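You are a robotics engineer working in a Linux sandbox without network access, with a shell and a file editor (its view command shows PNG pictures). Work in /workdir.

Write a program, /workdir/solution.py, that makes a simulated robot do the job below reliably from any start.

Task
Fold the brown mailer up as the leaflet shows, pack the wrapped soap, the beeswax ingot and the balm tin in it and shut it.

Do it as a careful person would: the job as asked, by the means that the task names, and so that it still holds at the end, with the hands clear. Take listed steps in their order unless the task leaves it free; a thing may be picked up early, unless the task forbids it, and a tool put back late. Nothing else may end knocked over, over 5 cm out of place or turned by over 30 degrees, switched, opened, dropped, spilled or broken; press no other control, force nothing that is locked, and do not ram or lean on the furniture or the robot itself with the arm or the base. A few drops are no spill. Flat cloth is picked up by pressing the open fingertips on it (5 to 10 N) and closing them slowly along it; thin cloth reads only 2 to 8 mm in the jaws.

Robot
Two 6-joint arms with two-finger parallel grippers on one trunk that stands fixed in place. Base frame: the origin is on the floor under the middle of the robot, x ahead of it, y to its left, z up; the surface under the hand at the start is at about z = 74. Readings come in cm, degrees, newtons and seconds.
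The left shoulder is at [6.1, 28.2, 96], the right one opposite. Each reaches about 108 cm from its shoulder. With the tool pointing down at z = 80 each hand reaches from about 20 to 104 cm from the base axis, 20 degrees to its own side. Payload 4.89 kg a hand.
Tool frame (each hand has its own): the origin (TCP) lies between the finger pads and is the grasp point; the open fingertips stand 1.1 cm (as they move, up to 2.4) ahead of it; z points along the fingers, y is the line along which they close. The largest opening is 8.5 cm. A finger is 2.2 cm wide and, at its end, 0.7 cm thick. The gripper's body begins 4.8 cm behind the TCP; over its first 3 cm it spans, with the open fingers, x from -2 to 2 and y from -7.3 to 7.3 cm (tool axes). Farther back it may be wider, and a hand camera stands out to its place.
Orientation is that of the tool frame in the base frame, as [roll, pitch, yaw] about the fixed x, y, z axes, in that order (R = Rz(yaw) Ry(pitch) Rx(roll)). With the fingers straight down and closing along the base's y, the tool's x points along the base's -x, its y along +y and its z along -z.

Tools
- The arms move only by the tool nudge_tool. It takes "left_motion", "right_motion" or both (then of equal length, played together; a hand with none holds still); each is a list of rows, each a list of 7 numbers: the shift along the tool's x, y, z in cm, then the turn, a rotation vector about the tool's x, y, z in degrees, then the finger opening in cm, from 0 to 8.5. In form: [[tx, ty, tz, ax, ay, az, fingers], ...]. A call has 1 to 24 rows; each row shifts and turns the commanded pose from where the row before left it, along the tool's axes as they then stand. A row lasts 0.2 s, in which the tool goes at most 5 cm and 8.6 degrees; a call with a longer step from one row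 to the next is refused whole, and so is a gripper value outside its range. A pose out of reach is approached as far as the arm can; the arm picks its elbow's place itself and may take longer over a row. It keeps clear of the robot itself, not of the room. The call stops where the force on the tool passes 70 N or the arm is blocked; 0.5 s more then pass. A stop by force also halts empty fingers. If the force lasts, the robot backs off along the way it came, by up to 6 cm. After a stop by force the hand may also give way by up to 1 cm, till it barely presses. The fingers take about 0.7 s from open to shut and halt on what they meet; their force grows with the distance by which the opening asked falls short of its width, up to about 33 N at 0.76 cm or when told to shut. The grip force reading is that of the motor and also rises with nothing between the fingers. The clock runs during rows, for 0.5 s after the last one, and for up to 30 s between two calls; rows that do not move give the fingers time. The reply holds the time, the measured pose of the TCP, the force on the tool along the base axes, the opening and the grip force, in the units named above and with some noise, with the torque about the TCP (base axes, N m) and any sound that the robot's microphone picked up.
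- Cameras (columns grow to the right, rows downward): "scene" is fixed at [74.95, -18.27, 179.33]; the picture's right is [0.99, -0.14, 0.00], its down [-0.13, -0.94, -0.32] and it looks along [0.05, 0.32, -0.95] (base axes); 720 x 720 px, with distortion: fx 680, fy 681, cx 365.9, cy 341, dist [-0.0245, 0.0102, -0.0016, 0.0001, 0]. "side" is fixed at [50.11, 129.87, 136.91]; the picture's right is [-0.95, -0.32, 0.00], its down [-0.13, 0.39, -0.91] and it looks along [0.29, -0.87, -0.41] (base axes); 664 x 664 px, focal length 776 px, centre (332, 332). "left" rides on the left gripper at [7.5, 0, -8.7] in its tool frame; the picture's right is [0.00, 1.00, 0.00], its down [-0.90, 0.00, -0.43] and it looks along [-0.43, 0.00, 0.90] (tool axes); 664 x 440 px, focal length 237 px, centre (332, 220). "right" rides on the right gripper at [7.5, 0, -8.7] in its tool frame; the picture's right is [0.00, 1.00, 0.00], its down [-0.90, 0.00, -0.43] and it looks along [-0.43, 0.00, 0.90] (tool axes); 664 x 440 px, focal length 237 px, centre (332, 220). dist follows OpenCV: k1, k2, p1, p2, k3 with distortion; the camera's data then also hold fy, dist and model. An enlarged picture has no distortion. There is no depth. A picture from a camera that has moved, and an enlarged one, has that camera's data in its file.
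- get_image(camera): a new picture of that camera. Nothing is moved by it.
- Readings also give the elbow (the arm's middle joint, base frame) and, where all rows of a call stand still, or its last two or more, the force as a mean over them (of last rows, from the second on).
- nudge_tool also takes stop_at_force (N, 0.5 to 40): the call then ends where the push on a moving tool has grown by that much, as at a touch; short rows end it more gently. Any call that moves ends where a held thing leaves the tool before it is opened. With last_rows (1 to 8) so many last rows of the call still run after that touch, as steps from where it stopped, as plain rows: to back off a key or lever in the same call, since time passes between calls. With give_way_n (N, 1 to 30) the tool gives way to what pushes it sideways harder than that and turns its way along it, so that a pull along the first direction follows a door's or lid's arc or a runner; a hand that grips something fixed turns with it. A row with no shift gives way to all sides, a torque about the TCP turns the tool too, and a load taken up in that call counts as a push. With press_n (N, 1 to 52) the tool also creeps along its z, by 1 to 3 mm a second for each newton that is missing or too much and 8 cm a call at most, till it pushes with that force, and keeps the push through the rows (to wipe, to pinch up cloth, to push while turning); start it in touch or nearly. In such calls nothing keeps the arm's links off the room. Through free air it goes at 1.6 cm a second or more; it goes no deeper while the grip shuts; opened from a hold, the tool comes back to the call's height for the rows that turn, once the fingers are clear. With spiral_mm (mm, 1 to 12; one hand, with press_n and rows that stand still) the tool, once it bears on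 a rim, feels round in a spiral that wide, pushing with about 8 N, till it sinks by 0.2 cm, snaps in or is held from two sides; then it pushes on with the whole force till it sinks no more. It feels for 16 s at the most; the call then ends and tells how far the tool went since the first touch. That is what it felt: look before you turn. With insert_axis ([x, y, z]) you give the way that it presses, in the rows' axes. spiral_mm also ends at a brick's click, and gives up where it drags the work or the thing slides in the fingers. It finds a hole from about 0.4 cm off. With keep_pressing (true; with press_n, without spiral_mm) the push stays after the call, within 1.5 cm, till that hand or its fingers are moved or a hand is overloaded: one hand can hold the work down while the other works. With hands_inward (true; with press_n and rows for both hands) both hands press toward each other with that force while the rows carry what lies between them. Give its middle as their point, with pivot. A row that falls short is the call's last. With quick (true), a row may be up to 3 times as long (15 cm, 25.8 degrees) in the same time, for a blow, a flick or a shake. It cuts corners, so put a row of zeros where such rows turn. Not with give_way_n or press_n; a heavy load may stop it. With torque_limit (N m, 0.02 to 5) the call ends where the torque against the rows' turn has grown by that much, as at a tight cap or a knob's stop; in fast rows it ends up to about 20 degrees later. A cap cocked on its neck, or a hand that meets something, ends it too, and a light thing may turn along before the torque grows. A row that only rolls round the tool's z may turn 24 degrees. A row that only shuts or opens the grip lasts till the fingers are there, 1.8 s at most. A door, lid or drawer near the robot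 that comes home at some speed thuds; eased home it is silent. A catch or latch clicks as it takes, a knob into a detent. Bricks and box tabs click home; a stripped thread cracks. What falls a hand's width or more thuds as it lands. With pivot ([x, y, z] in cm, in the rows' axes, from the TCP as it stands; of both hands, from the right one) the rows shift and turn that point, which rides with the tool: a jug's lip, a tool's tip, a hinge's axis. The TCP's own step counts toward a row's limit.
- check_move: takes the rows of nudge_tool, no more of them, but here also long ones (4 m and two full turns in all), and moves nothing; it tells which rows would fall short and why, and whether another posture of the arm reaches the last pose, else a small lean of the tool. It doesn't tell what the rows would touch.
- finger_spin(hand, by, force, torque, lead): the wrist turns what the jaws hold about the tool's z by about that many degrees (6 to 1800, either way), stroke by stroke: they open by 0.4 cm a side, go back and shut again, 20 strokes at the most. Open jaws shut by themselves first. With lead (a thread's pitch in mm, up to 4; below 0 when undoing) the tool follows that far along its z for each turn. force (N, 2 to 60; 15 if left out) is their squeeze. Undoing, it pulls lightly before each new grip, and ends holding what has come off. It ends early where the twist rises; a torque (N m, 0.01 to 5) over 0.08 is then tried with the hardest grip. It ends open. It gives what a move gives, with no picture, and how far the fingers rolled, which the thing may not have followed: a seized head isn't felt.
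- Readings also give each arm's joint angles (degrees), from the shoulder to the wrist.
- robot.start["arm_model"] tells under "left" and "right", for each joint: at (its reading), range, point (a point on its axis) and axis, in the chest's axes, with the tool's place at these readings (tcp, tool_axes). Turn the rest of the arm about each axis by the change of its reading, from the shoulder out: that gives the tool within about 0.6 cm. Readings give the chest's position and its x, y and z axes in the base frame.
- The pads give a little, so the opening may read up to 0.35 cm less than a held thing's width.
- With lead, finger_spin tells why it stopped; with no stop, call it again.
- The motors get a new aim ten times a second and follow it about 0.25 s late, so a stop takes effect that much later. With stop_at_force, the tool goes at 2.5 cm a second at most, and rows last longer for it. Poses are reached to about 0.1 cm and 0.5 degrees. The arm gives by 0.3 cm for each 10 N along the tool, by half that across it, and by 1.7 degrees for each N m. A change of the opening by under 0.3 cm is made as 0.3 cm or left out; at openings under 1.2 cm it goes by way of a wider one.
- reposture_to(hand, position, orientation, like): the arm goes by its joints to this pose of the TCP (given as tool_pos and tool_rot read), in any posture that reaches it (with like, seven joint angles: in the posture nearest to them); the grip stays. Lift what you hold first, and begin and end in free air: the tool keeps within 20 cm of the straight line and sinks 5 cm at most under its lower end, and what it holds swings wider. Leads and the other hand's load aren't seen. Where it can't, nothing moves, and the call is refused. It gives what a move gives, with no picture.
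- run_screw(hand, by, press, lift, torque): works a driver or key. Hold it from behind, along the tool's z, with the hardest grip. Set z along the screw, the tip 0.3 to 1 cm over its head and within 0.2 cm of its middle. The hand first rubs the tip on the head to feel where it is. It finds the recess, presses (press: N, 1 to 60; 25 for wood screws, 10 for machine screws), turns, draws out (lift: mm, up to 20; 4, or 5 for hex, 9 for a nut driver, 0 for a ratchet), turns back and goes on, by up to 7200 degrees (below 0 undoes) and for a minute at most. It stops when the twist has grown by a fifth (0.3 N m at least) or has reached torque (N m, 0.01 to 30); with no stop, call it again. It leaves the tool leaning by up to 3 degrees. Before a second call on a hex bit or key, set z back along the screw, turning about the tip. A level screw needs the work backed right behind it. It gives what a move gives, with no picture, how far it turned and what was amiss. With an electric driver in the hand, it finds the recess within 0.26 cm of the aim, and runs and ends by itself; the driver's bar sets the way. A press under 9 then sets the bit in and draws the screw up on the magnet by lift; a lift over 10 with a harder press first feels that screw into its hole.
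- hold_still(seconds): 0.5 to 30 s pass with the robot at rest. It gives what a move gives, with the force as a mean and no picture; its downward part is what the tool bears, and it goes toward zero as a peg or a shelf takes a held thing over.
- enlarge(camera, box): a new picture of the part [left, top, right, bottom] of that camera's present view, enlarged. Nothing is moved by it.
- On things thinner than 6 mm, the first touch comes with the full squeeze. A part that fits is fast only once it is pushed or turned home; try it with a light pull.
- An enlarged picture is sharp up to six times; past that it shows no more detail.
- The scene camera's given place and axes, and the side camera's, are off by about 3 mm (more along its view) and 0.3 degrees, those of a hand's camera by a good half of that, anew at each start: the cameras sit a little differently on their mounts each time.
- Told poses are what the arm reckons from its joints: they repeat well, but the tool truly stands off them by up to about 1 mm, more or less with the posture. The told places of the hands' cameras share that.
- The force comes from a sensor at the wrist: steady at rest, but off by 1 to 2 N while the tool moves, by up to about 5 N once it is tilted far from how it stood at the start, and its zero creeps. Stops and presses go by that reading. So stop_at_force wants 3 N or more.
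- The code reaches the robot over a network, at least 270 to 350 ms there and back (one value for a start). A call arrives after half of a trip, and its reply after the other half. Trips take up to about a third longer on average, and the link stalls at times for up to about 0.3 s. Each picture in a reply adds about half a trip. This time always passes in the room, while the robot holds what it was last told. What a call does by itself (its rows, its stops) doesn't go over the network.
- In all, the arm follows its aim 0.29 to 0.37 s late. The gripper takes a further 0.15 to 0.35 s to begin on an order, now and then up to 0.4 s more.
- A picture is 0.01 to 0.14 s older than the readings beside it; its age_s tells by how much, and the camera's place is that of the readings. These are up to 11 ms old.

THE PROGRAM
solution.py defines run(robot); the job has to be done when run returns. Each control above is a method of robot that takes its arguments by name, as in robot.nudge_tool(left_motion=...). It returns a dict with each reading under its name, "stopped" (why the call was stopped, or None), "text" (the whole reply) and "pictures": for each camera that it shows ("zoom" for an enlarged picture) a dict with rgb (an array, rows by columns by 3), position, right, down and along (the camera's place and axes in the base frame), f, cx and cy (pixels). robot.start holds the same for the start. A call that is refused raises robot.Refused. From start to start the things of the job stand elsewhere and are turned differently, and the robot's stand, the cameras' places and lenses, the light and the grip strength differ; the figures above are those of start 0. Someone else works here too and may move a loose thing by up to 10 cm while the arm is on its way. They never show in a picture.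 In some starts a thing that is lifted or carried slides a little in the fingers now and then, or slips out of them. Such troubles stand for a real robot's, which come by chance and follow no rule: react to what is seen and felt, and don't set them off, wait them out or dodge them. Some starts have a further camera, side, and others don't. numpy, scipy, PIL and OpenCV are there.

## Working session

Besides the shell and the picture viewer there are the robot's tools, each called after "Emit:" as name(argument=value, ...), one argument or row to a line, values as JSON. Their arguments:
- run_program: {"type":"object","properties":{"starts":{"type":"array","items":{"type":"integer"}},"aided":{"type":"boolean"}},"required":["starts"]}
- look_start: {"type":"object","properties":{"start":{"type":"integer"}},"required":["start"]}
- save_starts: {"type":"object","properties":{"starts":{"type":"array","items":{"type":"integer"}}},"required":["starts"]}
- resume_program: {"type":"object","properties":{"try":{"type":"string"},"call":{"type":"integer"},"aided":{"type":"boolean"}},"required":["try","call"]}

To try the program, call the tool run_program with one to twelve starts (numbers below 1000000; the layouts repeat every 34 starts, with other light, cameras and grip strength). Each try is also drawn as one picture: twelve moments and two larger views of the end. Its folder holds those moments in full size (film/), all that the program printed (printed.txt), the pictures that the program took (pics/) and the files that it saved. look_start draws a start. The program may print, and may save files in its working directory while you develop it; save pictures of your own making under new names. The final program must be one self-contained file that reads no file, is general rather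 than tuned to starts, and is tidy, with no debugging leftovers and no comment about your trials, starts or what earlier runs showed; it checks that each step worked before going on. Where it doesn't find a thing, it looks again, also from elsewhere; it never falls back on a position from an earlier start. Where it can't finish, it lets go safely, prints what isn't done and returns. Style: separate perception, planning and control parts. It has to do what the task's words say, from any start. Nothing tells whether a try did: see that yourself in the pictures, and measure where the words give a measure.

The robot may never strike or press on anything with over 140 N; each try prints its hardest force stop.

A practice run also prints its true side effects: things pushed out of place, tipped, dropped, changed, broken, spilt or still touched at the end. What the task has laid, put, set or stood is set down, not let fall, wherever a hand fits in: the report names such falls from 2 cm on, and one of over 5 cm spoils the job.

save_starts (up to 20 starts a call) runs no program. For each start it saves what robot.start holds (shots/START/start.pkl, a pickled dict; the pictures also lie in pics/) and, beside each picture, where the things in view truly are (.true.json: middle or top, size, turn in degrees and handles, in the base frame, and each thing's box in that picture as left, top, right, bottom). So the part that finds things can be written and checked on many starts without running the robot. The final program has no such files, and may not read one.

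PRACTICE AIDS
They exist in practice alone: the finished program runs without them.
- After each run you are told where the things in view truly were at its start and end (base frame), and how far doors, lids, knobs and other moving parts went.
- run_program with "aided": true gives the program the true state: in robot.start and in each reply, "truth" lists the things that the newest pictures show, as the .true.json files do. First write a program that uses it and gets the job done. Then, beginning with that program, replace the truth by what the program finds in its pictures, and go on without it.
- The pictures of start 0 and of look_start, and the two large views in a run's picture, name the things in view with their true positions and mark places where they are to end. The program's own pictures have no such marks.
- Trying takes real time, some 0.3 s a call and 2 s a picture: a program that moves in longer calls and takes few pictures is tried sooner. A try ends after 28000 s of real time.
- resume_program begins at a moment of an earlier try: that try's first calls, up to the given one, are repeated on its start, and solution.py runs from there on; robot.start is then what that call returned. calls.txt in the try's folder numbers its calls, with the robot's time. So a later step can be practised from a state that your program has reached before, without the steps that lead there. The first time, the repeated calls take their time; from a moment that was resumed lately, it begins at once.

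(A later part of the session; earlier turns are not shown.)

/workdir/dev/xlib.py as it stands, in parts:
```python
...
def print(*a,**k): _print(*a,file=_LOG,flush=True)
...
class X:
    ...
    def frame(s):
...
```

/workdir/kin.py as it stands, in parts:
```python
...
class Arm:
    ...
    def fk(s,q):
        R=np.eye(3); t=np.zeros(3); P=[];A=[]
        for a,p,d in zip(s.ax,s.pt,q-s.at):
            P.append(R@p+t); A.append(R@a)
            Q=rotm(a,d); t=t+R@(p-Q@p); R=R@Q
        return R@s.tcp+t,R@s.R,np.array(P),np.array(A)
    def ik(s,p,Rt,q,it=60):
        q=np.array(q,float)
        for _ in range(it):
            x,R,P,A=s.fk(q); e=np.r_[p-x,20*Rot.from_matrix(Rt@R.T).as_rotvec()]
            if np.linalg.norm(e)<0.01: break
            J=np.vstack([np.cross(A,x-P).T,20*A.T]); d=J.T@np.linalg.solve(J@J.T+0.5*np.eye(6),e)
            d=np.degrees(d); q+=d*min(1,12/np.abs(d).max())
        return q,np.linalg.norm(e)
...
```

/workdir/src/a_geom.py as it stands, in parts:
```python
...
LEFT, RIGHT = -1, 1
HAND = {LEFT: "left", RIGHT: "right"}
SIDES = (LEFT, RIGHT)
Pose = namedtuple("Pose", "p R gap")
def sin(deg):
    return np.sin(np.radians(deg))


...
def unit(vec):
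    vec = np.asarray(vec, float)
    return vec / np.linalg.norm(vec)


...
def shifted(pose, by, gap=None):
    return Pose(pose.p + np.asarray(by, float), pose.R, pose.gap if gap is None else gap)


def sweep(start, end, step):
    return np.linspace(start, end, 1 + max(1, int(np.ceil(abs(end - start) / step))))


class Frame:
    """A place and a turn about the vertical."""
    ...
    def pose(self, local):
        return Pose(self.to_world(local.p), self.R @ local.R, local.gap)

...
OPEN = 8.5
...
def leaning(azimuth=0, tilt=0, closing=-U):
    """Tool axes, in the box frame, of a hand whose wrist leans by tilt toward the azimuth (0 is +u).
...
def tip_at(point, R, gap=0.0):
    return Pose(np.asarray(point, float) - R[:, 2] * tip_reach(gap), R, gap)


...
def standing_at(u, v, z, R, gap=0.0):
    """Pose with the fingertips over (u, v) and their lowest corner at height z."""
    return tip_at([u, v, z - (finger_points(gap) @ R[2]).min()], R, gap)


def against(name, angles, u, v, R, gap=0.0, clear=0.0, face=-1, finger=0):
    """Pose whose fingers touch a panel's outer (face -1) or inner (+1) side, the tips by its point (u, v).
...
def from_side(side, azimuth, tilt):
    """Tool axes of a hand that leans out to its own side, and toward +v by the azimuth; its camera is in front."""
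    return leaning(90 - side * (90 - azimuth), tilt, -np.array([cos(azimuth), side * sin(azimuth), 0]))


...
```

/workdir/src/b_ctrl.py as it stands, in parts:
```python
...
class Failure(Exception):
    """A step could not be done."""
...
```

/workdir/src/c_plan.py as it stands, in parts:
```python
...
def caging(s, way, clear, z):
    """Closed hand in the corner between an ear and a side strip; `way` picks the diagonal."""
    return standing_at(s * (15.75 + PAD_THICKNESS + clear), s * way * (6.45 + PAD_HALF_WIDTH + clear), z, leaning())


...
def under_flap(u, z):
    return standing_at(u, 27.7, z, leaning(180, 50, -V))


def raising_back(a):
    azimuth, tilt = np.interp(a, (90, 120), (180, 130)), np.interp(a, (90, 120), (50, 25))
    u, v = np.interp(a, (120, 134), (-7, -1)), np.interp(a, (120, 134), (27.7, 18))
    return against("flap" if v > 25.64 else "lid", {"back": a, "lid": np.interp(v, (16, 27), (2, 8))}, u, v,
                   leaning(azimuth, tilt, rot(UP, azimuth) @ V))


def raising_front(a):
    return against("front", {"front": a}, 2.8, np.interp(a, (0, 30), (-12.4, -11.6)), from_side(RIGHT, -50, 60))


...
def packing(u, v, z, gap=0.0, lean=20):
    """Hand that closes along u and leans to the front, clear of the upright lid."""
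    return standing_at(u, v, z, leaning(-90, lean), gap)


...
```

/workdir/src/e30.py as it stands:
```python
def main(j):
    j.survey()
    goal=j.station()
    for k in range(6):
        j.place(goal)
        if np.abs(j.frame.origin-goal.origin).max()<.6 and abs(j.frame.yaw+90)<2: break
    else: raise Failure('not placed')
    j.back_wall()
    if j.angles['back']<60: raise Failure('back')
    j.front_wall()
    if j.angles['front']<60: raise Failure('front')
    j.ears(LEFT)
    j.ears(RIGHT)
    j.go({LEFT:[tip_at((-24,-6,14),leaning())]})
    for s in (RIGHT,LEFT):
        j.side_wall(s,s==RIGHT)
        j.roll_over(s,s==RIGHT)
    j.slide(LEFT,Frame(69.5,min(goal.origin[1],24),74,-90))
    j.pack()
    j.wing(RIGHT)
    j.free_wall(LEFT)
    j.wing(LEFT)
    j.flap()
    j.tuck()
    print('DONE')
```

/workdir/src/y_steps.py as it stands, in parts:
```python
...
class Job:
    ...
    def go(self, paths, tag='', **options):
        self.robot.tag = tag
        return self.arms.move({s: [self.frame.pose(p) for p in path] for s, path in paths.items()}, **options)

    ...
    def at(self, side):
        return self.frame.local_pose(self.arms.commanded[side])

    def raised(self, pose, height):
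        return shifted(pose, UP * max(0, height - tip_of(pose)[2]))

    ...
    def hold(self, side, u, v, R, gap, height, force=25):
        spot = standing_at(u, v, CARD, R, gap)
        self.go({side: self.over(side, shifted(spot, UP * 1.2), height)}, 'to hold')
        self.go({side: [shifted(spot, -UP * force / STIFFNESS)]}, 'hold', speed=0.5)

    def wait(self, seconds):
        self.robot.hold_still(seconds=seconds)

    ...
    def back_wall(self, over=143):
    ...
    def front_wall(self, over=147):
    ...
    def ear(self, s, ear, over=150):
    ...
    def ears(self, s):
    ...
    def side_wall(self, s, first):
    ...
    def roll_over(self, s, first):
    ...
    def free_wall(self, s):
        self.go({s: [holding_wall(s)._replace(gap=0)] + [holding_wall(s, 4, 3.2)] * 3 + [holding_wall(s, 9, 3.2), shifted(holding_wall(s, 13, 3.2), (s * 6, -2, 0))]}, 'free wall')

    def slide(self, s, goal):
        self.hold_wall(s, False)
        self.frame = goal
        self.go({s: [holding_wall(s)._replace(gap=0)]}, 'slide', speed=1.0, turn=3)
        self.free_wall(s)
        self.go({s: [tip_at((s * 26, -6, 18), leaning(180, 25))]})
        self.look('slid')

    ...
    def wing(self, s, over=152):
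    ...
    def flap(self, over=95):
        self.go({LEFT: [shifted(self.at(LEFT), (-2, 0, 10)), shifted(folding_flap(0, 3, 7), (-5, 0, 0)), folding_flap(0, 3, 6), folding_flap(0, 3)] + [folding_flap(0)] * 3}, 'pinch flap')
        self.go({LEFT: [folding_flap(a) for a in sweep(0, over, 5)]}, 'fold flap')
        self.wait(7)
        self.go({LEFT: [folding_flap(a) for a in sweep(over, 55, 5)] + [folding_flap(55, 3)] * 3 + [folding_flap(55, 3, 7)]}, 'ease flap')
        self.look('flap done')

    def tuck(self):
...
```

```bash
cd /workdir; cat src/y_steps.py
```

```text
STIFFNESS = 22.0  # N per cm that a hand is told to go into what it presses on
GOODS = {'wrapped soap': (7.4, 4.8, 1.9), 'beeswax ingot': (8.0, 3.2, 1.6), 'balm tin': (5.0, 5.0, 1.7)}
import pickle


class Job:
    def __init__(self, robot):
        self.robot, self.arms = robot, Arms(robot)
        self.table, self.edge = 74.0, 57.0
        self.angles = {}
        self.frame = None
        self.looks = []

    def go(self, paths, tag='', **options):
        self.robot.tag = tag
        return self.arms.move({s: [self.frame.pose(p) for p in path] for s, path in paths.items()}, **options)

    def world(self, paths, tag='', **options):
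        self.robot.tag = tag
        return self.arms.move(paths, **options)

    def at(self, side):
        return self.frame.local_pose(self.arms.commanded[side])

    def raised(self, pose, height):
        return shifted(pose, UP * max(0, height - tip_of(pose)[2]))

    def over(self, side, pose, height):
        return [self.raised(self.at(side), height), self.raised(pose, height), pose]

    def hold(self, side, u, v, R, gap, height, force=25):
        spot = standing_at(u, v, CARD, R, gap)
        self.go({side: self.over(side, shifted(spot, UP * 1.2), height)}, 'to hold')
        self.go({side: [shifted(spot, -UP * force / STIFFNESS)]}, 'hold', speed=0.5)

    def wait(self, seconds):
        self.robot.hold_still(seconds=seconds)

    def look(self, tag='', cams=('left', 'right', 'zoom'), whole=False):
        r = self.robot
        r.quiet = True
        seen, pics = {}, {}
        for cam in cams:
            reply = r.zoom('scene', self.frame.to_world((0, 6, 4)), 58) if cam == 'zoom' else r.get_image(camera=cam)
            seen.update(r.fresh)
            pics[cam] = (r.npics - 1, {k: v for k, v in list(reply['pictures'].values())[0].items() if k != 'rgb'})
        r.quiet = False
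        r.fresh = seen
        self.frame = r.true_frame()
        self.angles.update(r.angles())
        f = self.frame
        log(f'[{r.n}] LOOK {tag} ({f.origin[0]:.2f} {f.origin[1]:.2f} {f.yaw:.1f} t{r.T["brown mailer"]["tilt"]})', ' '.join(f'{short(k)}={v:.0f}' for k, v in sorted(r.angles().items(), key=lambda kv: short(kv[0])) if abs(v) > 1.5))
        self.looks.append(dict(tag=tag, pics=pics, frame=(*f.origin, f.yaw), angles=dict(self.angles), fresh=list(r.angles()), truth=dict(r.T), seen=list(seen),
                               hands={s: tuple(self.arms.measured(s)) for s in SIDES}))
        pickle.dump(self.looks, open('looks.pkl', 'wb'))

    def reaches(self, side, poses):
        track = [self.arms.commanded[side]] + poses
        rows = [[*map(float, a.R.T @ (b.p - a.p)), *map(float, turn_between(a.R, b.R)), b.gap] for a, b in zip(track, track[1:])]
        return 'fall short' not in self.robot.check_move(**{HAND[side] + '_motion': rows})['text']

    # -- steps
    def survey(self):
        r = self.robot
        self.frame = r.true_frame()
        t = r.T['beeswax ingot']
        self.board = Frame(*t['centre'][:2], 74, t['yaw'])
        self.world({s: [tip_at((50, 22 - s * 42, 88), DOWNWARD)] for s in SIDES}, 'aside')
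        self.look('aside', ('scene', 'left', 'right'))
        c = self.frame.to_world((0, 4, 0))
        for k, roll in enumerate((55, -55)):
            R = lambda s: rot(UP, s * roll) @ DOWNWARD
            self.world({s: [tip_at((min(c[0], 76) - 8, c[1] - s * 18, 96), R(s), OPEN)] for s in SIDES}, 'calibrate')
            self.look(f'calibrate{k}')

    def board_clearance(self, frame, points):
        d = np.abs(self.board.to_local(frame.to_world(points))[:, :2]) - [6.5, 13]
        return (np.linalg.norm(np.maximum(d, 0), axis=1) + np.minimum(d.max(1), 0)).min()

    def station(self):
        zone = along_outline([(26, -8, 0), (26, 8, 0), (22, 8, 0), (22, 17, 0), (16.5, 17, 0), (16.5, 26, 0)], 0.5, False)
        for y in np.arange(22, 38.0):
            goal = Frame(self.edge + 3.5, y, self.table, -90)
            if self.board_clearance(goal, zone) > 0.2:
                return goal
        raise Failure('no room')

    def cage_way(self):
        for way in ((1, -1) if wrap(self.frame.yaw + 90) < -25 else (-1, 1)):
            if self.board_clearance(self.frame, tip_of(caging(RIGHT, way, 1.2, 0))[None]) > 1.8 and all(
                    self.reaches(s, [shifted(self.frame.pose(caging(s, way, 1.2, z)), (1.5, 0, 0)) for z in (6, 0)]) for s in SIDES):
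                return way

    def drag(self, goal):
        self.go({RIGHT: [self.raised(self.at(RIGHT), 15)]})
        self.world({RIGHT: [tip_at((58, -15, 92), DOWNWARD)]})
        way = unit(goal.origin + (6, 0, 0) - self.frame.origin + (0, self.frame.origin[1] + 10 - goal.origin[1], 0))
        self.hold(LEFT, 0, 4, self.frame.R.T @ DOWNWARD, OPEN, 6, 14)
        self.world({LEFT: [shifted(self.arms.commanded[LEFT], way * 12)]}, 'drag', speed=1.0)
        self.go({LEFT: [self.raised(self.at(LEFT), 14)]})
        self.look('dragged')

    def place(self, goal):
        f = self.frame
        way = self.cage_way()
        if way is None:
            return self.drag(goal)
        self.go({s: [caging(s, way, 1.2, 6)] for s in SIDES}, 'to cage')
        self.look('over cage')
        if np.linalg.norm(self.frame.origin - f.origin) > 0.7:
            return log('MOVED')
        self.go({s: [caging(s, way, 1.2, 1.5)] for s in SIDES})
        self.go({s: [caging(s, way, 1.2, -0.25)] * 2 + [caging(s, way, 0.2, -0.25)] * 2 for s in SIDES}, 'cage', speed=0.7)
        outline = np.vstack([along_outline(np.c_[p.outline, 0 * p.outline[:, 0]], 1) for p in PANELS.values()] + [tip_of(caging(RIGHT, way, 1.5, 0))])
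        for bulge in (0, 2, 4, 6, 8):
            way_points = [Frame(*(f.origin + k * (goal.origin - f.origin) + V * bulge * min(1, 5 * k, 3 * (1 - k))),
                                f.yaw + np.clip(1.25 * k - 0.25 * (bulge > 0), 0, 1) * wrap(goal.yaw - f.yaw)) for k in np.linspace(0, 1, 16)[1:]]
            if min(self.board_clearance(w, outline) for w in way_points[2:]) > 1.5:
                break
        self.world({s: [w.pose(caging(s, way, 0.2, -0.25)) for w in way_points + [goal]] for s in SIDES}, f'carry {bulge}', speed=1.0, turn=3)
        self.frame = goal
        self.go({s: [caging(s, way, 1.0, -0.1), caging(s, way, 1.0, 4), caging(s, way, 4, 14)] for s in SIDES}, 'uncage', speed=2.5)
        self.look('placed')

    def back_wall(self, over=143):
        self.go({RIGHT: self.over(RIGHT, seesaw(1.2), 8), LEFT: self.over(LEFT, under_flap(-12, 1.5), 8)}, 'to seesaw')
        self.go({RIGHT: [seesaw(-1.3)] * 2}, 'seesaw', speed=0.4)
        self.go({LEFT: [under_flap(-7.0, 1.5)]}, 'under', speed=1.5)
        self.go({RIGHT: [seesaw(1)]}, 'let down', speed=0.4)
        self.hold(RIGHT, 2, 1, leaning(-45, 20), 0, 3)
        self.look('flap lifted')
        self.go({LEFT: [raising_back(a) for a in [*sweep(4, 75, 6), *sweep(69, 25, 7)]]}, 'break back')
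        self.hold(RIGHT, 20, 1.3, leaning(0, 15, -V), OPEN, 3, 35)
        self.look('back broken')
        self.go({LEFT: [raising_back(a) for a in sweep(25, over, 4)]}, 'fold back')
        self.wait(7)
        self.go({LEFT: [raising_back(a) for a in sweep(over, 76, 4)]}, 'ease')
        self.go({LEFT: [shifted(self.at(LEFT), (-14, 2, 0))], RIGHT: [self.raised(self.at(RIGHT), 8)]}, 'away')
        self.look('back done')

    def front_wall(self, over=147):
        start = raising_front(-18)
        self.go({LEFT: [tip_at((-22, -2, 14), leaning(180, 30))],
                 RIGHT: [tip_at((18, -14, 10), leaning(-20, 35)), shifted(start, (0, -3.5, 7)), shifted(start, (0, -3.5, 0))]}, 'before front')
        self.hold(LEFT, -7.5, 1, leaning(180, 45), 0, 0, 28)
        self.go({RIGHT: [raising_front(a) for a in sweep(-18, 45, 7)]}, 'break front')
        self.look('front broken')
        self.go({RIGHT: [raising_front(a) for a in sweep(45, over, 7)]}, f'fold front {over}')
        self.wait(7)
        self.go({RIGHT: [raising_front(a) for a in sweep(over, 75, 7)]}, 'ease')
        self.go({RIGHT: [shifted(self.at(RIGHT), (2, -3, 3)), shifted(self.at(RIGHT), (14, -3, 12))],
                 LEFT: [self.raised(self.at(LEFT), 3), tip_at((-20, -2, 12), leaning(180, 30))]})
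        self.look('front done')

    def ear(self, s, ear, over=150):
        way = -1 if ear == 'front ear' else 1
        first = self.angles.get((ear, s), 0) - 14
        start = turning_ear(s, ear, first)
        self.go({s: [shifted(start, (s * 7, way * 1, 3)), shifted(start, (s * 3, way * 0.5, 0.5)), start]}, f'to {ear}')
        self.go({s: [turning_ear(s, ear, a) for a in sweep(first, over, 10)]}, 'fold ear')
        self.wait(6)
        self.go({s: [turning_ear(s, ear, a) for a in sweep(over, 70, 12)] + [shifted(turning_ear(s, ear, 70), (s * 8, 0, 3))]}, 'ease')

    def stand_by(self, s):
        self.go({s: [self.raised(self.at(s), 10), tip_at((s * 24, -9, 10), from_side(s, -20, 40))]}, 'out')

    def ears(self, s):
        self.stand_by(s)
        self.hold(-s, -s * 2, 0, leaning(-90, 8), OPEN, 12, 35)
        self.look(f'ears held {s}')
        self.ear(s, 'front ear')
        self.ear(s, 'back ear')
        self.stand_by(s)
        self.look(f'ears done {s}')
        self.go({-s: [self.raised(self.at(-s), 12)]}, 'lift')

    def side_wall(self, s, first):
        self.go({s: [tip_at((s * 26, -6, 12), from_side(s, -20, 40), 0)]}, 'out')
        self.hold(-s, -s * (3.5 if first else 3.0), 0, diagonal(-s), 7 if first else 6, 12, 45 if first else 40)
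        self.look(f'strip held {s}')
        edge = self.frame.to_local([self.edge, self.frame.to_world([s * 23, 0, 0])[1], 74])[1]
        path = lambda a: lifting(s, a, edge)
        start = path(-4)
        self.go({s: self.over(s, shifted(start, (s * 3.5, -0.5, 0)), 6) + [start]}, 'under strip')
        self.go({s: [path(a) for a in sweep(-4, 90, 6)]}, 'lift strip')
        self.go({s: [path(a) for a in sweep(90, 42, 8)] + [shifted(path(42), (s * 3, 0, 0))]}, 'ease strip')
        self.look(f'strip free {s}')

    def roll_over(self, s, first):
        self.go({s: [shifted(rolling(s, -60), (s * 2, 0, 0))] + [rolling(s, b) for b in sweep(-60, 63, 5)]}, 'roll')
        if first:
            self.go({-s: [self.raised(self.at(-s), 10), tip_at((-s * 16, -4, 12), leaning(180, 30), OPEN),
                          shifted(on_ears(-s, 10, OPEN), (-s * 6, -2, 0)), on_ears(-s, 9, OPEN), on_ears(-s, 7.8, OPEN)]}, 'holder to ears')
            self.look('over ears')
            self.go({-s: [on_ears(-s, z, g) for z, g in ((6.9, 8.5), (6.6, 7.5), (6.25, 6.5), (5.95, 5.6))]}, 'press', speed=0.15)
        else:
            self.go({-s: [self.raised(self.at(-s), 10), tip_at((-s * 18, -4, 13), leaning(-90, 10), 5)]}, 'holder away')
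        self.look(f'half rolled {s}')
        self.go({s: [rolling(s, b) for b in sweep(63, 150, 4)]}, 'roll in')
        self.go({s: [astride(s, 1.8, 2.2, -0.6)] * 3 + [astride(s, 1.8, 0.9)._replace(gap=0)] * 4}, 'squeeze')
        for _ in range(4):
            if self.arms.gap(s) < 1.1:
                break
            self.go({s: [astride(s, 1.8, 0.9, tilt=t)._replace(gap=0) for t in (4, 8, 10, 10, 5, 0, -4, -6, -3, 0)]}, 'rock')
        else:
            self.look('not closed')
            raise Failure('not closed')
        self.look(f'squeezed {s}')
        width = self.arms.gap(s)
        for gap, force in ((width - 0.04, 30), (width + 0.15, 55)):
            self.go({s: [astride(s, 1.5, gap)] * 3}, 'ease')
            self.go({s: [astride(s, 1.0 - force / STIFFNESS, gap)] * 2}, 'seat', speed=0.3)
        self.go({s: [astride(s, 1.6, gap), astride(s, 1.6, 4), astride(s, 1.6, 4), shifted(astride(s, 9, 4), (0, -3, 0)), tip_at((s * 20, -6, 14), leaning(-90, 10), 4)],
                 -s: [self.at(-s)] * 3 + [shifted(self.at(-s), (0, 0, 2)), shifted(self.at(-s), (-s * 8, 0, 4))]}, 'away')
        self.look(f'rolled {s}')
        if self.angles['outer', s] < 85:
            raise Failure('not locked')

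    def hold_wall(self, s, press=True):
        self.go({s: self.over(s, holding_wall(s, 9, 3.2), 13) + [holding_wall(s, 4, 3.2)] + [holding_wall(s)._replace(gap=0)] * 3}, 'pinch wall')
        if press:
            self.go({s: [holding_wall(s, 3.1)._replace(gap=0)]}, 'press', speed=0.3)

    def free_wall(self, s):
        self.go({s: [holding_wall(s)._replace(gap=0)] + [holding_wall(s, 4, 3.2)] * 3 + [holding_wall(s, 9, 3.2), shifted(holding_wall(s, 13, 3.2), (s * 6, -2, 0))]}, 'free wall')

    def slide(self, s, goal):
        self.hold_wall(s, False)
        self.frame = goal
        self.go({s: [holding_wall(s)._replace(gap=0)]}, 'slide', speed=1.0, turn=3)
        self.free_wall(s)
        self.go({s: [tip_at((s * 26, -6, 18), leaning(180, 25))]})
        self.look('slid')

    def find_item(self, name, tag):
        self.look(f'{tag} {name}', ('right',))
        t = self.robot.T[name]
        return Frame(*t['centre'][:2], t['foot_top_z'][0], t['yaw'])

    def pick(self, name):
        length, width, height = GOODS[name]
        wide = min(width + 2.4, OPEN)
        self.go({RIGHT: [self.raised(self.at(RIGHT), 13), packing(23, -3, 13, wide)]}, 'beside box')
        self.look(f'goods {name}', ('scene', 'right'))
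        t = self.robot.T[name]
        spot = Frame(*t['centre'][:2], t['foot_top_z'][0], t['yaw'])
        for _ in range(3):
            for lean, heading in [(lean, h) for lean in (20, 25) for h in ([0] if length == width else sorted([wrap(spot.yaw), wrap(spot.yaw + 180)], key=lambda h: abs(h - 15)))]:
                grip = Frame(*spot.origin, heading - 90)
                grasp = lambda z, gap: grip.pose(packing(0, 0, z, gap, lean))
                if abs(heading) < 140 and self.reaches(RIGHT, [grasp(5, wide), grasp(0, wide)]):
                    break
            else:
                raise Failure('out of reach')
            self.world({RIGHT: [shifted(grasp(11, wide), (-4, 0, 0)), grasp(5, wide)]}, f'to item {lean} {heading}')
            seen = self.find_item(name, 'near')
            if np.linalg.norm(seen.origin - spot.origin) < 0.5:
                break
            log('MOVED')
            spot = seen
        self.world({RIGHT: [grasp(1.0, wide)]}, 'around', speed=1.5)
        self.world({RIGHT: [grasp(-1.0, wide)]}, 'feel', speed=0.25, stop_at_force=3)
        low = tip_of(self.arms.commanded[RIGHT])[2] - PAD_HALF_WIDTH * sin(lean) - spot.origin[2]
        self.world({RIGHT: [grasp(low + 0.3, width)._replace(gap=wide)] + [grasp(low + 0.3, width)._replace(gap=0)] * 2}, f'grip {low:.2f}')
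        self.world({RIGHT: [grasp(3.5, width)._replace(gap=0)]}, 'lift', speed=1.5)
        return lean

    def holding(self, name):
        return abs(self.arms.gap(RIGHT) - GOODS[name][1]) < 0.4

    def put(self, name, u, v, lean):
        length, width, height = GOODS[name]
        held = lambda u, v, z: packing(u, v, z, width, lean)._replace(gap=0)
        if self.holding(name):
            self.go({RIGHT: [held(23, -2, 4.5)]}, 'carry', speed=3)
        if self.holding(name):
            self.go({RIGHT: [held(19, -2, 9.0), held(u, -1, 9.0), held(u, v, 7.5), held(u, v, 2.0)]}, 'carry in', speed=3)
        if not self.holding(name):
            log('DROPPED')
            return False
        self.go({RIGHT: [held(u, v, 0)]}, 'set down', speed=0.25, stop_at_force=3)
        down = self.at(RIGHT)
        self.go({RIGHT: [shifted(down, UP * 0.05, width + 0.8)] * 2 + [packing(u, v, 3.2, width + 0.8, lean)]}, 'release', speed=1.5)
        return True

    def push_aside(self, name, s, v):
        length, width, height = GOODS[name]
        start, end = s * (2.2 - width / 2 - 1.4), s * (7.4 - width - PAD_THICKNESS)
        self.go({RIGHT: [packing(start, v, 3.4)] * 4 + [packing(start, v, 0.6)]}, 'beside', speed=1.5)
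        self.go({RIGHT: [packing(end, v, 0.6)] * 2}, 'push', speed=0.4)
        self.go({RIGHT: [packing(end - s * 0.6, v, 0.8), packing(end - s * 1.0, v, 3)]}, 'off', speed=1.5)

    def pack(self):
        for name, s, v in (('wrapped soap', LEFT, 0.4), ('balm tin', RIGHT, 1.4), ('beeswax ingot', 0, 0.3)):
            for _ in range(4):
                if self.put(name, s * 2.2, v, self.pick(name)):
                    break
            else:
                raise Failure('drops')
            if s:
                self.push_aside(name, s, v)
            self.go({RIGHT: [packing(0, 0, 10, self.at(RIGHT).gap), packing(0, -1, 13, OPEN)]}, 'out')
            self.look(f'packed {name}')
            log('   ', [(k, self.frame.to_local(self.robot.T[k]['centre']), self.robot.T[k]['yaw'], self.robot.T[k]['tilt']) for k in GOODS])
        self.go({RIGHT: [packing(23, -4, 14, 3)]})

    def wing(self, s, over=152):
        self.hold_wall(-s)
        self.look(f'wing held {s}')
        start = folding_wing(s, -20)
        self.go({s: [shifted(folding_wing(s, 0), (s * 9, -4, 1)), shifted(start, (s * 7, 0, 0)), start]}, 'behind wing')
        self.go({s: [folding_wing(s, a) for a in [*sweep(-20, 45, 7), *sweep(51, over, 6)]]}, 'fold wing')
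        self.wait(7)
        self.go({s: [folding_wing(s, a) for a in sweep(over, 76, 7)] + [shifted(folding_wing(s, 76), (s * 7, 0, 2))]}, 'ease wing')
        self.look(f'wing done {s}')

    def flap(self, over=95):
        self.go({LEFT: [shifted(self.at(LEFT), (-2, 0, 10)), shifted(folding_flap(0, 3, 7), (-5, 0, 0)), folding_flap(0, 3, 6), folding_flap(0, 3)] + [folding_flap(0)] * 3}, 'pinch flap')
        self.go({LEFT: [folding_flap(a) for a in sweep(0, over, 5)]}, 'fold flap')
        self.wait(7)
        self.go({LEFT: [folding_flap(a) for a in sweep(over, 55, 5)] + [folding_flap(55, 3)] * 3 + [folding_flap(55, 3, 7)]}, 'ease flap')
        self.look('flap done')

    def tuck(self):
        self.free_wall(RIGHT)
        stop = backstop()
        self.go({RIGHT: [shifted(stop, (12, 1, 4)), shifted(stop, (4, 1, 0)), shifted(stop, (0, 1, 0)), stop]}, 'backstop')
        L0, F0 = self.angles.get('lid', 0), self.angles['flap']
        self.go({LEFT: [shifted(tucking(L0, F0, 5), (-4, -3, 0)), tucking(L0, F0, 3), tucking(L0, F0, 0.3)]}, 'to flap')
        way = [(L0, F0), (15, 75), (33, 98), (48, 114), (60, 118), (68, 112)]
        self.go({LEFT: [tucking(*q) for a, b in zip(way, way[1:]) for q in np.linspace(a, b, 7)]}, 'tuck')
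        self.look('tucked')
        self.go({LEFT: [shutting(69)]}, 'open', speed=0.4)
        self.look('tucked open')
        self.go({LEFT: [shutting(a) for a in sweep(69, 88, 3)]}, 'shut')
        self.go({LEFT: [shutting(97)]}, 'home', speed=0.2, stop_at_force=10)
        self.wait(7)
        self.go({LEFT: [shutting(90, 2), shifted(shutting(90, 10), (-18, 0, 0))], RIGHT: [shifted(self.at(RIGHT), (1, 1.5, 0)), shifted(self.at(RIGHT), (14, 0, 10))]}, 'clear')
        self.wait(3)
        self.look('shut')
```

```bash
cd /workdir; cat clr.py; cat kin.py; cat lg; cat mont.py; head -c 1500 layouts.json; ls runs | tail -20; ls pics | head -50
```

```text
"""offline clearance of the gripper model to the panels"""
import sys; sys.path.insert(0,'/workdir')
exec(open('/workdir/src/a_geom.py').read())
np.set_printoptions(precision=1,suppress=True,linewidth=200)
def _box(x,y,z,d=0.6):
    g=np.stack(np.meshgrid(*[np.linspace(a,b,2+int(abs(b-a)/d)) for a,b in (x,y,z)]),-1)
    m=np.zeros(g.shape[:3],bool); m[[0,-1]]=1; m[:,[0,-1]]=1; m[:,:,[0,-1]]=1
    return g[m]
def _link(a,b,hx,r):
    out=[]
    for c in np.linspace(a,b,9):
        for t in range(0,360,60):
            for x in (-hx,0,hx): out.append((x,c[0]+r*cos(t),c[1]+r*sin(t)))
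    return np.array(out)
def _cyl(r,z0,z1): return np.array([(r*cos(t),r*sin(t),z) for t in range(0,360,15) for z in np.arange(z0,z1,1.)])
def parts(g):
    """in tool axes from TCP"""
    t=tip_reach(g); h=g/2; P={}
    fj=np.array([h+0.75,t-4.45]); cj=np.array([h+2.55,t-5.1]); sj=np.array([1.32,-7.75]); a=(1-g/8.5)*0.8
    dj=np.array([3.06+3.15*np.cos(a)+.376*np.sin(a),-8.35+3.15*np.sin(a)-.376*np.cos(a)])
    mir=lambda p:np.vstack([p,p*[1,-1,1]])
    P['pad']=mir(_box((-1.1,1.1),(h,h+.7),(t-3.75,t),.3))
    P['link']=mir(np.vstack([_link(fj,cj,1.35,.6),_link([h+.9,t-2.6],fj+[.6,0],.75,.5),_link(fj,sj,1.95,.6),_link(cj,dj,.8,.6),_link(dj,[3.06,-8.35],1.,.6)]))
    P['body']=np.vstack([_box((-3,3),(-4.2,4.2),(-10,-6.5),1),_cyl(3.9,-19,-9),_cyl(4.5,-29,-19)])
    P['cam']=_box((3.5,9.6),(-2.2,2.2),(-12,-7.8),1)
    P['conn']=_box((-6.5,-3.5),(-1.5,1.5),(-13,-9),1)
    return P
def dist_panel(name,angles,pts):
    R,t=panel_motion(name,angles); q=(pts-t)@R; poly=PANELS[name].outline
    a=poly[None]; b=np.roll(poly,-1,0)[None]; p=q[:,None,:2]; f=np.clip(((p-a)*(b-a)).sum(-1)/((b-a)**2).sum(-1),0,1)
    d=np.linalg.norm(p-a-f[...,None]*(b-a),axis=-1).min(1); ins=inside(poly,q); d[ins]=0
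    dz=np.abs(q[:,2]-.15)-.15
    return np.where(ins,dz,np.hypot(d,np.maximum(dz,0))).min()
def cloud(pose): return {k:v@pose.R.T+pose.p for k,v in parts(pose.gap).items()}
def report(tag,poses,angles,lim=1.5,edge=-4.2,other=None):
    if isinstance(angles,dict): angles=[angles]*len(poses)
    worst={}
    for i,(p,a) in enumerate(zip(poses,angles)):
        C=cloud(p)
        for k,pts in C.items():
            for n in PANELS:
                d=dist_panel(n,a,pts)
                if d<worst.get((k,n),(lim,))[0]: worst[k,n]=(d,i)
            d=np.maximum(pts[:,2],edge-pts[:,1]).min()
            if d<worst.get((k,'table'),(lim,))[0]: worst[k,'table']=(d,i)
        if other is not None:
            from scipy.spatial import cKDTree
            o=other[i] if isinstance(other,list) else other
            d=cKDTree(np.vstack(list(cloud(o).values()))).query(np.vstack(list(C.values())))[0].min()
            if d<worst.get(('hand','other'),(6,))[0]: worst['hand','other']=(d,i)
    print(tag,'; '.join(f'{k}-{n if isinstance(n,str) else "LR"[n[1]>0]+n[0]} {d:.1f}@{i}' for (k,n),(d,i) in sorted(worst.items(),key=lambda kv:kv[1][0])))
import kin
_st=kin.load(33); ARM={LEFT:kin.Arm(_st,'left'),RIGHT:kin.Arm(_st,'right')}
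def joints(side,pose,y0=22,x0=61.3):
    w=Frame(x0,y0,74,-90).pose(pose); A=ARM[side]; q=A.at; s=Pose(*A.fk(q)[:2],0)
    for f in np.linspace(0,1,8): b=blend(s,w,f); q,e=A.ik(b.p,b.R,q)
    return q,round(e,1)
def caps(side,pose,y0=22,x0=61.3):
    q,e=joints(side,pose,y0,x0); x,R,P,A=ARM[side].fk(q); z=R[:,2]; n=unit(P[4]-P[3]); w3=P[5]
    c=x-z*24.2; t=unit(c-P[4])
    return [(x-z*12,c-z*3,4.6),(c,P[4]-t*3,4.6),(P[4],P[3]-n*3,4.6),(P[3],P[2],4.8),(P[2]-n*3,P[2]+n*15,6.5),(P[2]+n*13.1,P[1],6.5)]
def armgap(L,R,y0=22,x0=61.3):
    best=99
    for a,b,r in caps(LEFT,L,y0,x0):
        for c,d,s in caps(RIGHT,R,y0,x0):
            best=min(best,np.linalg.norm(np.linspace(a,b,15)[:,None]-np.linspace(c,d,15)[None],axis=-1).min()-r-s)
    return round(best,1)
def jj(side,poses,ys=(22,34),x0=61.3):
    for y0 in ys:
        Q=[joints(side,p,y0,x0) for p in poses]; q=np.array([a for a,b in Q])
        print('   ',HAND[side],y0,'min',q.min(0).round(),'max',q.max(0).round(),'err',max(b for a,b in Q))
# ---- fast clearance through a per-panel signed distance map
from functools import lru_cache
_SD={}
def _sd(name):
    if name not in _SD:
        poly=PANELS[name].outline; lo=poly.min(0)-8; n=((poly.max(0)+8-lo)/.1).astype(int)
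        m=np.zeros(n[::-1],np.uint8); cv2.fillPoly(m,[np.round((poly-lo)/.1*16).astype(np.int32)],1,shift=4)
        _SD[name]=(lo,n,ndimage.distance_transform_edt(m==0)*.1)
    return _SD[name]
def dist_panel(name,angles,pts,mot=None):
    R,t=mot or panel_motion(name,angles); q=(pts-t)@R; lo,n,D=_sd(name)
    i=np.clip(np.round((q[:,:2]-lo)/.1).astype(int),0,n-1); d=D[i[:,1],i[:,0]]; dz=np.abs(q[:,2]-.15)-.15
    return np.where(d==0,dz,np.hypot(d,np.maximum(dz,0))).min()
_parts=parts
@lru_cache(200)
def _pc(g): return _parts(g)
def parts(g): return _pc(round(float(g),1))
def score(poses,angles,skip=(),edge=-4.2,names=None,other=None):
    """least clearance, pads on the panels in skip left out"""
    best=9
    for p,a in zip(poses,angles):
        C=cloud(p); rest=np.vstack([v for k,v in C.items() if k!='pad']); al=np.vstack([rest,C['pad']])
        for n in names or PANELS: best=min(best,dist_panel(n,a,rest if n in skip else al))
        best=min(best,np.maximum(al[:,2],edge-al[:,1]).min())
    return best
def rolled(az,tilt,roll):
    return leaning(az,tilt,rot(UP,roll)@-U)
import numpy as np, pickle
from scipy.spatial.transform import Rotation as Rot
np.set_printoptions(precision=1, suppress=True, linewidth=200)
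def rotm(a,deg):
    a=np.asarray(a,float); t=np.radians(deg); K=np.array([[0,-a[2],a[1]],[a[2],0,-a[0]],[-a[1],a[0],0]])
    return np.eye(3)+np.sin(t)*K+(1-np.cos(t))*K@K
class Arm:
    def __init__(s,start,h):
        m=start['arm_model'][h]; k=[0,1,3,4,5,6]
        C=np.array(start['chest axes'],float).T; o=np.array(start['chest position'],float)
        s.at=np.array(m['at'])[k]; s.ax=[C@np.array(m['axis'][i])/np.linalg.norm(m['axis'][i]) for i in k]; s.pt=[o+C@m['point'][i] for i in k]
        s.tcp=o+C@m['tcp']; s.R=C@np.array(m['tool_axes']).T; s.rng=np.array(m['range'])[k]
        u,_,vt=np.linalg.svd(s.R); s.R=u@vt
    def fk(s,q):
        R=np.eye(3); t=np.zeros(3); P=[];A=[]
        for a,p,d in zip(s.ax,s.pt,q-s.at):
            P.append(R@p+t); A.append(R@a)
            Q=rotm(a,d); t=t+R@(p-Q@p); R=R@Q
        return R@s.tcp+t,R@s.R,np.array(P),np.array(A)
    def ik(s,p,Rt,q,it=60):
        q=np.array(q,float)
        for _ in range(it):
            x,R,P,A=s.fk(q); e=np.r_[p-x,20*Rot.from_matrix(Rt@R.T).as_rotvec()]
            if np.linalg.norm(e)<0.01: break
            J=np.vstack([np.cross(A,x-P).T,20*A.T]); d=J.T@np.linalg.solve(J@J.T+0.5*np.eye(6),e)
            d=np.degrees(d); q+=d*min(1,12/np.abs(d).max())
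        return q,np.linalg.norm(e)
def load(n): return pickle.load(open(f'/workdir/shots/{n}/start.pkl','rb'))
#!/bin/bash
for r in /workdir/runs/$1*; do echo $r; find $r -name log.txt | xargs tail -n ${2:-+1} | sed 's/ rt=[0-9.]*//; s/brown mailer //g; s/  */ /g' | cut -c1-${3:-220}; done
import sys,glob
from PIL import Image,ImageDraw
def mont(files,out='pics/m.png',cols=4,w=400):
    ims=[Image.open(f).convert('RGB') for f in files]
    cols=min(cols,len(ims)); rows=(len(ims)+cols-1)//cols
    h=max(int(i.height*w/i.width) for i in ims)
    W=Image.new('RGB',(cols*w,rows*h))
    for k,(i,f) in enumerate(zip(ims,files)):
        i=i.resize((w,int(i.height*w/i.width)),Image.LANCZOS); ImageDraw.Draw(i).text((3,3),f.split('/')[-1][:-4],fill=(255,0,0))
        W.paste(i,((k%cols)*w,(k//cols)*h))
    W.save(out)
if __name__=='__main__':
    run=sorted(glob.glob(f'runs/{sys.argv[1]}*'))[-1]
    fs=[f for f in sorted(glob.glob(run+'/pics/*.png')) if '/000_' not in f]
    sel=sys.argv[2] if len(sys.argv)>2 else ':'
    if ':' in sel: fs=eval(f'fs[{sel}]')
    else: fs=[fs[int(i)] for i in sel.split(',')]
    print(run,[f.split('/')[-1][:-4] for f in fs])
    mont(fs,cols=int(sys.argv[3]) if len(sys.argv)>3 else 4,w=int(sys.argv[4]) if len(sys.argv)>4 else 400)
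{"0": {"o": [72.7, 29.3], "yaw": -112.0, "b": [87.8, -9.7], "byaw": 167.0}, "1": {"o": [73.3, 18.3], "yaw": -74.0, "b": [89.2, -19.8], "byaw": -48.0}, "2": {"o": [71.0, 26.8], "yaw": -59.0, "b": [84.4, -11.1], "byaw": -86.0}, "3": {"o": [74.1, 25.7], "yaw": -57.0, "b": [88.3, -12.0], "byaw": -3.0}, "4": {"o": [69.6, 21.6], "yaw": -71.0, "b": [74.6, -11.6], "byaw": 77.0}, "5": {"o": [75.2, 28.6], "yaw": -84.0, "b": [73.6, -16.0], "byaw": -75.0}, "6": {"o": [71.6, 25.6], "yaw": -77.0, "b": [81.7, -22.4], "byaw": 130.0}, "7": {"o": [78.8, 28.8], "yaw": -161.0, "b": [73.0, -18.9], "byaw": -150.0}, "8": {"o": [76.7, 17.2], "yaw": -127.0, "b": [80.5, -16.8], "byaw": 46.0}, "9": {"o": [71.5, 24.1], "yaw": -70.0, "b": [76.5, -21.6], "byaw": -159.0}, "10": {"o": [77.4, 29.8], "yaw": -54.0, "b": [77.0, -9.0], "byaw": 89.0}, "11": {"o": [74.0, 28.7], "yaw": -44.0, "b": [74.5, -10.6], "byaw": -67.0}, "12": {"o": [81.0, 28.4], "yaw": -167.0, "b": [75.8, -13.8], "byaw": -119.0}, "13": {"o": [74.6, 22.6], "yaw": -96.0, "b": [83.9, -10.3], "byaw": -14.0}, "14": {"o": [78.0, 20.7], "yaw": -68.0, "b": [74.6, -16.5], "byaw": 174.0}, "15": {"o": [71.7, 27.5], "yaw": -73.0, "b": [72.6, -11.8], "byaw": -161.0}, "16": {"o": [71.0, 32.1], "yaw": -101.0, "b": [88.1, -12.0], "byaw": -52.0}, "17": {"o": [72.5, 20.2], "yaw": -73.0, "b": [85.6, -20.8], "byaw": 81.0}, "18": {"o": [73.5, 24.5], "yaw": -111.0, "b": [71.3, -22.2], "byaw": 4.0}, "19": {"o": [73.8, 25.0], "yaw": -42.0, "b": [78.6, -8.6], "byaw031_start33
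032_start33
033_start33
034_start33
035_start33
036_start33
037_start33
038_start33
039_start33
040_start33
041_start33
042_start33
043_start33
044_start33
045_start12
045_start16
045_start19
045_start25
045_start29
045_start4
lay.png
leaf.png
m.png
m0.png
m1.png
m2.png
ortho.png
```

View /workdir/start0/pics/000_scene.png

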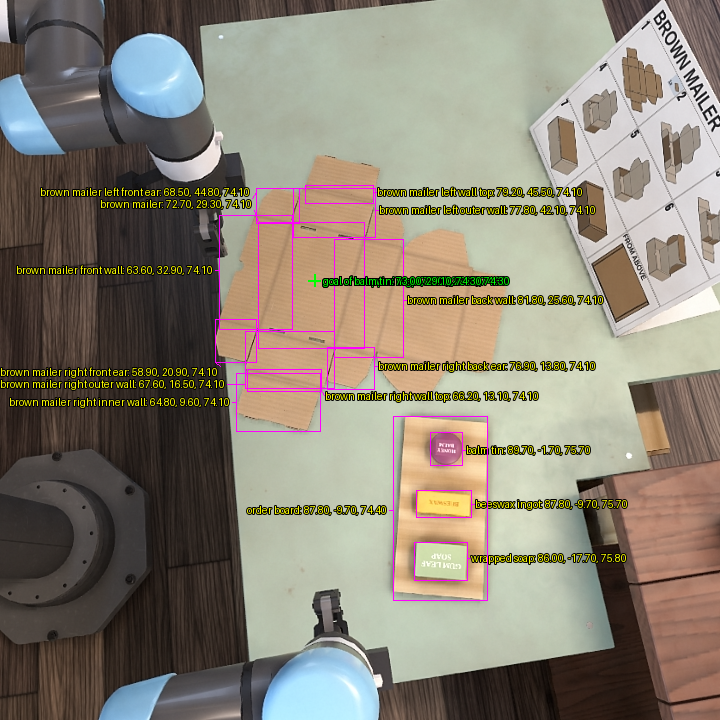

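```bash
cd /workdir; python3 - <<'E'
import re
p='src/c_plan.py'; s=open(p).read()
s=s.replace("return standing_at(u, 27.7, z, leaning(180, 50, -V))","return standing_at(u, 27.7, z, leaning(180, 62, -V))")
s=s.replace("azimuth, tilt = np.interp(a, (90, 120), (180, 130)), np.interp(a, (90, 120), (50, 25))","azimuth, tilt = np.interp(a, (90, 120), (180, 130)), np.interp(a, (40, 90, 120), (62, 50, 25))")
s=s.replace('''def raising_front(a):
    return against("front", {"front": a}, 2.8, np.interp(a, (0, 30), (-12.4, -11.6)), from_side(RIGHT, -50, 60))''','''def raising_front(a, azimuth):
    return against("front", {"front": a}, 7.0, np.interp(a, (0, 30), (-12.4, -11.6)), from_side(RIGHT, azimuth, 63))''')
open(p,'w').write(s)
p='src/y_steps.py'; s=open(p).read()
s=s.replace("self.hold(RIGHT, 2, 1, leaning(-45, 20), 0, 3)\n","self.go({RIGHT: [self.raised(self.at(RIGHT), 3)]})\n        self.look('flap on finger', ('left', 'right'))\n        self.hold(RIGHT, 2, 0.8, leaning(-90, 15), OPEN, 3, 28)\n")
s=s.replace("        self.hold(RIGHT, 20, 1.3, leaning(0, 15, -V), OPEN, 3, 35)\n        self.look('back broken')\n","        self.go({RIGHT: [self.raised(self.at(RIGHT), 3)]})\n        self.look('back broken')\n        self.hold(RIGHT, 20, 1.1, leaning(0, 15, -V), 7, 3, 35)\n        self.look('strip held')\n")
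a=s.index("    def front_wall"); b=s.index("    def ear(")
s=s[:a]+'''    def front_wall(self, over=147):
        path = lambda a: raising_front(a, np.interp(self.frame.origin[1], (28, 33), (-42, -36)))
        start = path(-14)
        self.go({LEFT: [tip_at((-22, -2, 14), leaning(180, 30))],
                 RIGHT: [tip_at((20, -12, 10), leaning(-20, 35)), shifted(start, (0, -2.6, 7)), shifted(start, (0, -2.6, 0))]}, 'before front')
        self.hold(LEFT, -4.5, 1, leaning(180, 45), 0, 0, 28)
        self.go({RIGHT: [path(a) for a in sweep(-14, 45, 7)]}, 'break front')
        self.look('front broken')
        self.go({RIGHT: [path(a) for a in sweep(45, over, 7)]}, f'fold front {over}')
        self.wait(7)
        self.go({RIGHT: [path(a) for a in sweep(over, 75, 7)]}, 'ease')
        self.go({RIGHT: [shifted(self.at(RIGHT), (2, -3, 3)), shifted(self.at(RIGHT), (12, -3, 12))],
                 LEFT: [self.raised(self.at(LEFT), 3), tip_at((-20, -2, 12), leaning(180, 30))]})
        self.look('front done')

'''+s[b:]
s=s.replace("        if self.angles['outer', s] < 85:\n","        if self.robot.angles().get(('outer', s), 90) < 85:\n")
s=s.replace("first = self.angles.get((ear, s), 0) - 14","first = -14")
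s=s.replace("L0, F0 = self.angles.get('lid', 0), self.angles['flap']","L0, F0 = self.robot.angles().get('lid', 0), self.robot.angles().get('flap', 55)")
open(p,'w').write(s)
p='src/e30.py'; s=open(p).read()
s=s.replace("    if j.angles['back']<60: raise Failure('back')\n","    if j.robot.angles().get('back',80)<60: raise Failure('back')\n").replace("    if j.angles['front']<60: raise Failure('front')\n","    if j.robot.angles().get('front',80)<60: raise Failure('front')\n")
open(p,'w').write(s)
E
cat > dry.py <<'E'
"""dry run: IK on every commanded row"""
import sys,os
exec(open('/workdir/clr.py').read())
for f in ('c_plan','b_ctrl'): exec(open(f'/workdir/src/{f}.py').read())
def log(*a): pass
def short(k): return k
exec(open('/workdir/src/y_steps.py').read())
class Fake:
    def __init__(s):
        s.q={k:ARM[k].at.copy() for k in SIDES}; s.pose={k:Pose(*ARM[k].fk(s.q[k])[:2],8.5) for k in SIDES}; s.start=s.read(); s.tag=''; s.rec=[]; s.rows=0; s.calls=0; s.T={}
    def angles(s): return {}
    def read(s):
        r={'stopped':None,'text':''}
        for k in SIDES:
            p=s.pose[k]; r[HAND[k]+'_tool_pos']=p.p; r[HAND[k]+'_tool_rot']=Rotation.from_matrix(p.R).as_euler('xyz',degrees=True); r[HAND[k]+'_finger_gap']=max(p.gap,0.9)
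        return r
    def hold_still(s,seconds): s.rows+=5*seconds
    def nudge_tool(s,**kw):
        n=len(kw.get('left_motion') or kw['right_motion']); s.rows+=n; s.calls+=1
        for i in range(n):
            for k in SIDES:
                if HAND[k]+'_motion' in kw:
                    r=kw[HAND[k]+'_motion'][i]; p=s.pose[k]
                    s.pose[k]=p=Pose(p.p+p.R@r[:3],p.R@Rotation.from_rotvec(r[3:6],degrees=True).as_matrix(),r[6])
                    s.q[k],e=ARM[k].ik(p.p,p.R,s.q[k]); s.rec.append((s.tag,k,s.q[k].copy(),e,s.gap() if i%3==0 else 99))
        return s.read()
    def caps(s,k):
        x,R,P,A=ARM[k].fk(s.q[k]); z=R[:,2]; n=unit(P[4]-P[3]); c=x-z*24.2; t=unit(c-P[4])
        return [(x-z*12,c-z*3,4.6),(c,P[4]-t*3,4.6),(P[4],P[3]-n*3,4.6),(P[3],P[2],4.8),(P[2]-n*3,P[2]+n*15,6.5),(P[2]+n*13.1,P[1],6.5)]
    def gap(s):
        return min(np.linalg.norm(np.linspace(a,b,10)[:,None]-np.linspace(c,d,10)[None],axis=-1).min()-r-q for a,b,r in s.caps(LEFT) for c,d,q in s.caps(RIGHT))
class DJ(Job):
    def look(s,*a,**k): pass
def dry(y0,x0=60.5):
    r=Fake(); j=DJ(r); j.frame=Frame(x0,y0,74,-90); j.edge=57
    j.go({s:[caging(s,1,4,14)] for s in SIDES},'start')
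    j.back_wall(); j.front_wall(); j.ears(LEFT); j.ears(RIGHT); j.go({LEFT:[tip_at((-24,-6,14),leaning())]})
    for s in (RIGHT,LEFT): j.side_wall(s,s==RIGHT); j.roll_over(s,s==RIGHT)
    j.slide(LEFT,Frame(69.5,min(y0,24),74,-90)); j.go({RIGHT:[packing(23,-4,14,3)]}); j.wing(RIGHT); j.free_wall(LEFT); j.wing(LEFT); j.flap(); j.tuck()
    print('y0',y0,'rows',r.rows,'calls',r.calls)
    from itertools import groupby
    for tag,g in groupby(r.rec,lambda t:t[0]):
        g=list(g)
        for k in SIDES:
            Q=np.array([t[2] for t in g if t[1]==k])
            if not len(Q): continue
            e=max(t[3] for t in g if t[1]==k); gap=min(t[4] for t in g)
            bad=[]
            if (k*Q[:,0]).max()>46: bad.append(f'pan {(k*Q[:,0]).max():.1f}')
            if np.abs(Q[:,2]).max()>146: bad.append(f'elbow {np.abs(Q[:,2]).max():.0f}')
            if Q[:,3].max()>265: bad.append(f'q4 {Q[:,3].max():.0f}')
            if np.abs(Q[:,5]).max()>165: bad.append(f'roll {np.abs(Q[:,5]).max():.0f}')
            if np.abs(np.sin(np.radians(Q[:,4]))).min()<0.25: bad.append('wrist sing')
            if e>0.1: bad.append(f'err {e:.1f}')
            if gap<3: bad.append(f'arms {gap:.1f}')
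            if bad: print('  ',tag,HAND[k],bad)
if __name__=='__main__':
    for y0 in map(float,sys.argv[1:]): dry(y0)
E
time python3 dry.py 22 27 33
```

```text
y0 22.0 rows 1580 calls 115
   to front ear left ['pan 53.2', 'elbow 148']
   fold ear left ['elbow 148']
   under strip left ['pan 49.9']
   lift strip left ['pan 46.7']
y0 27.0 rows 1581 calls 115
   out left ['pan 48.9']
   to front ear left ['pan 57.7']
   fold ear left ['pan 49.9']
   out left ['pan 48.9']
   to hold left ['pan 48.9']
   out left ['pan 47.8']
   under strip left ['pan 53.5']
   lift strip left ['pan 50.7']
   ease strip left ['pan 47.2']
   roll left ['pan 46.5']
y0 33.0 rows 1584 calls 115
   to seesaw right ['pan 48.3']
   seesaw right ['pan 48.3']
   let down right ['pan 48.3']
    right ['pan 48.3']
   to hold right ['pan 48.3']
   hold right ['pan 47.5']
    right ['pan 47.5']
   to hold right ['pan 47.5']
   before front right ['pan 47.7']
   break front right ['pan 46.3']
   out left ['pan 53.5']
   to hold right ['pan 46.4']
   hold right ['pan 46.4']
   to front ear left ['pan 62.1']
   fold ear left ['pan 55.6']
   ease left ['pan 48.6']
   to back ear left ['pan 46.6']
   ease left ['pan 46.1']
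   out left ['pan 53.5']
   lift right ['pan 46.4']
   out right ['pan 46.4']
   to hold left ['pan 53.5']
   roll in right ['pan 46.4']
   squeeze right ['pan 46.0']
   away right ['pan 47.3']
   out left ['pan 52.2']
   under strip left ['pan 57.1']
   lift strip left ['pan 54.7']
   ease strip left ['pan 51.5']
   roll left ['pan 50.8']
real	0m6.314s
user	0m6.292s
sys	0m0.100s
```

```bash
cd /workdir; sed -i "s/(k\*Q\[:,0\]).max()/Q[:,0].max()/g" dry.py; python3 dry.py 22 33; ./mk e30
```

```text
y0 22.0 rows 1580 calls 115
   to front ear left ['elbow 148']
   fold ear left ['elbow 148']
y0 33.0 rows 1584 calls 115
   to seesaw right ['pan 48.3']
   seesaw right ['pan 48.3']
   let down right ['pan 48.3']
    right ['pan 48.3']
   to hold right ['pan 48.3']
   hold right ['pan 47.5']
    right ['pan 47.5']
   to hold right ['pan 47.5']
   before front right ['pan 47.7']
   break front right ['pan 46.3']
   to hold right ['pan 46.4']
   hold right ['pan 46.4']
   lift right ['pan 46.4']
   out right ['pan 46.4']
   roll in right ['pan 46.4']
   squeeze right ['pan 46.0']
   away right ['pan 47.3']
```

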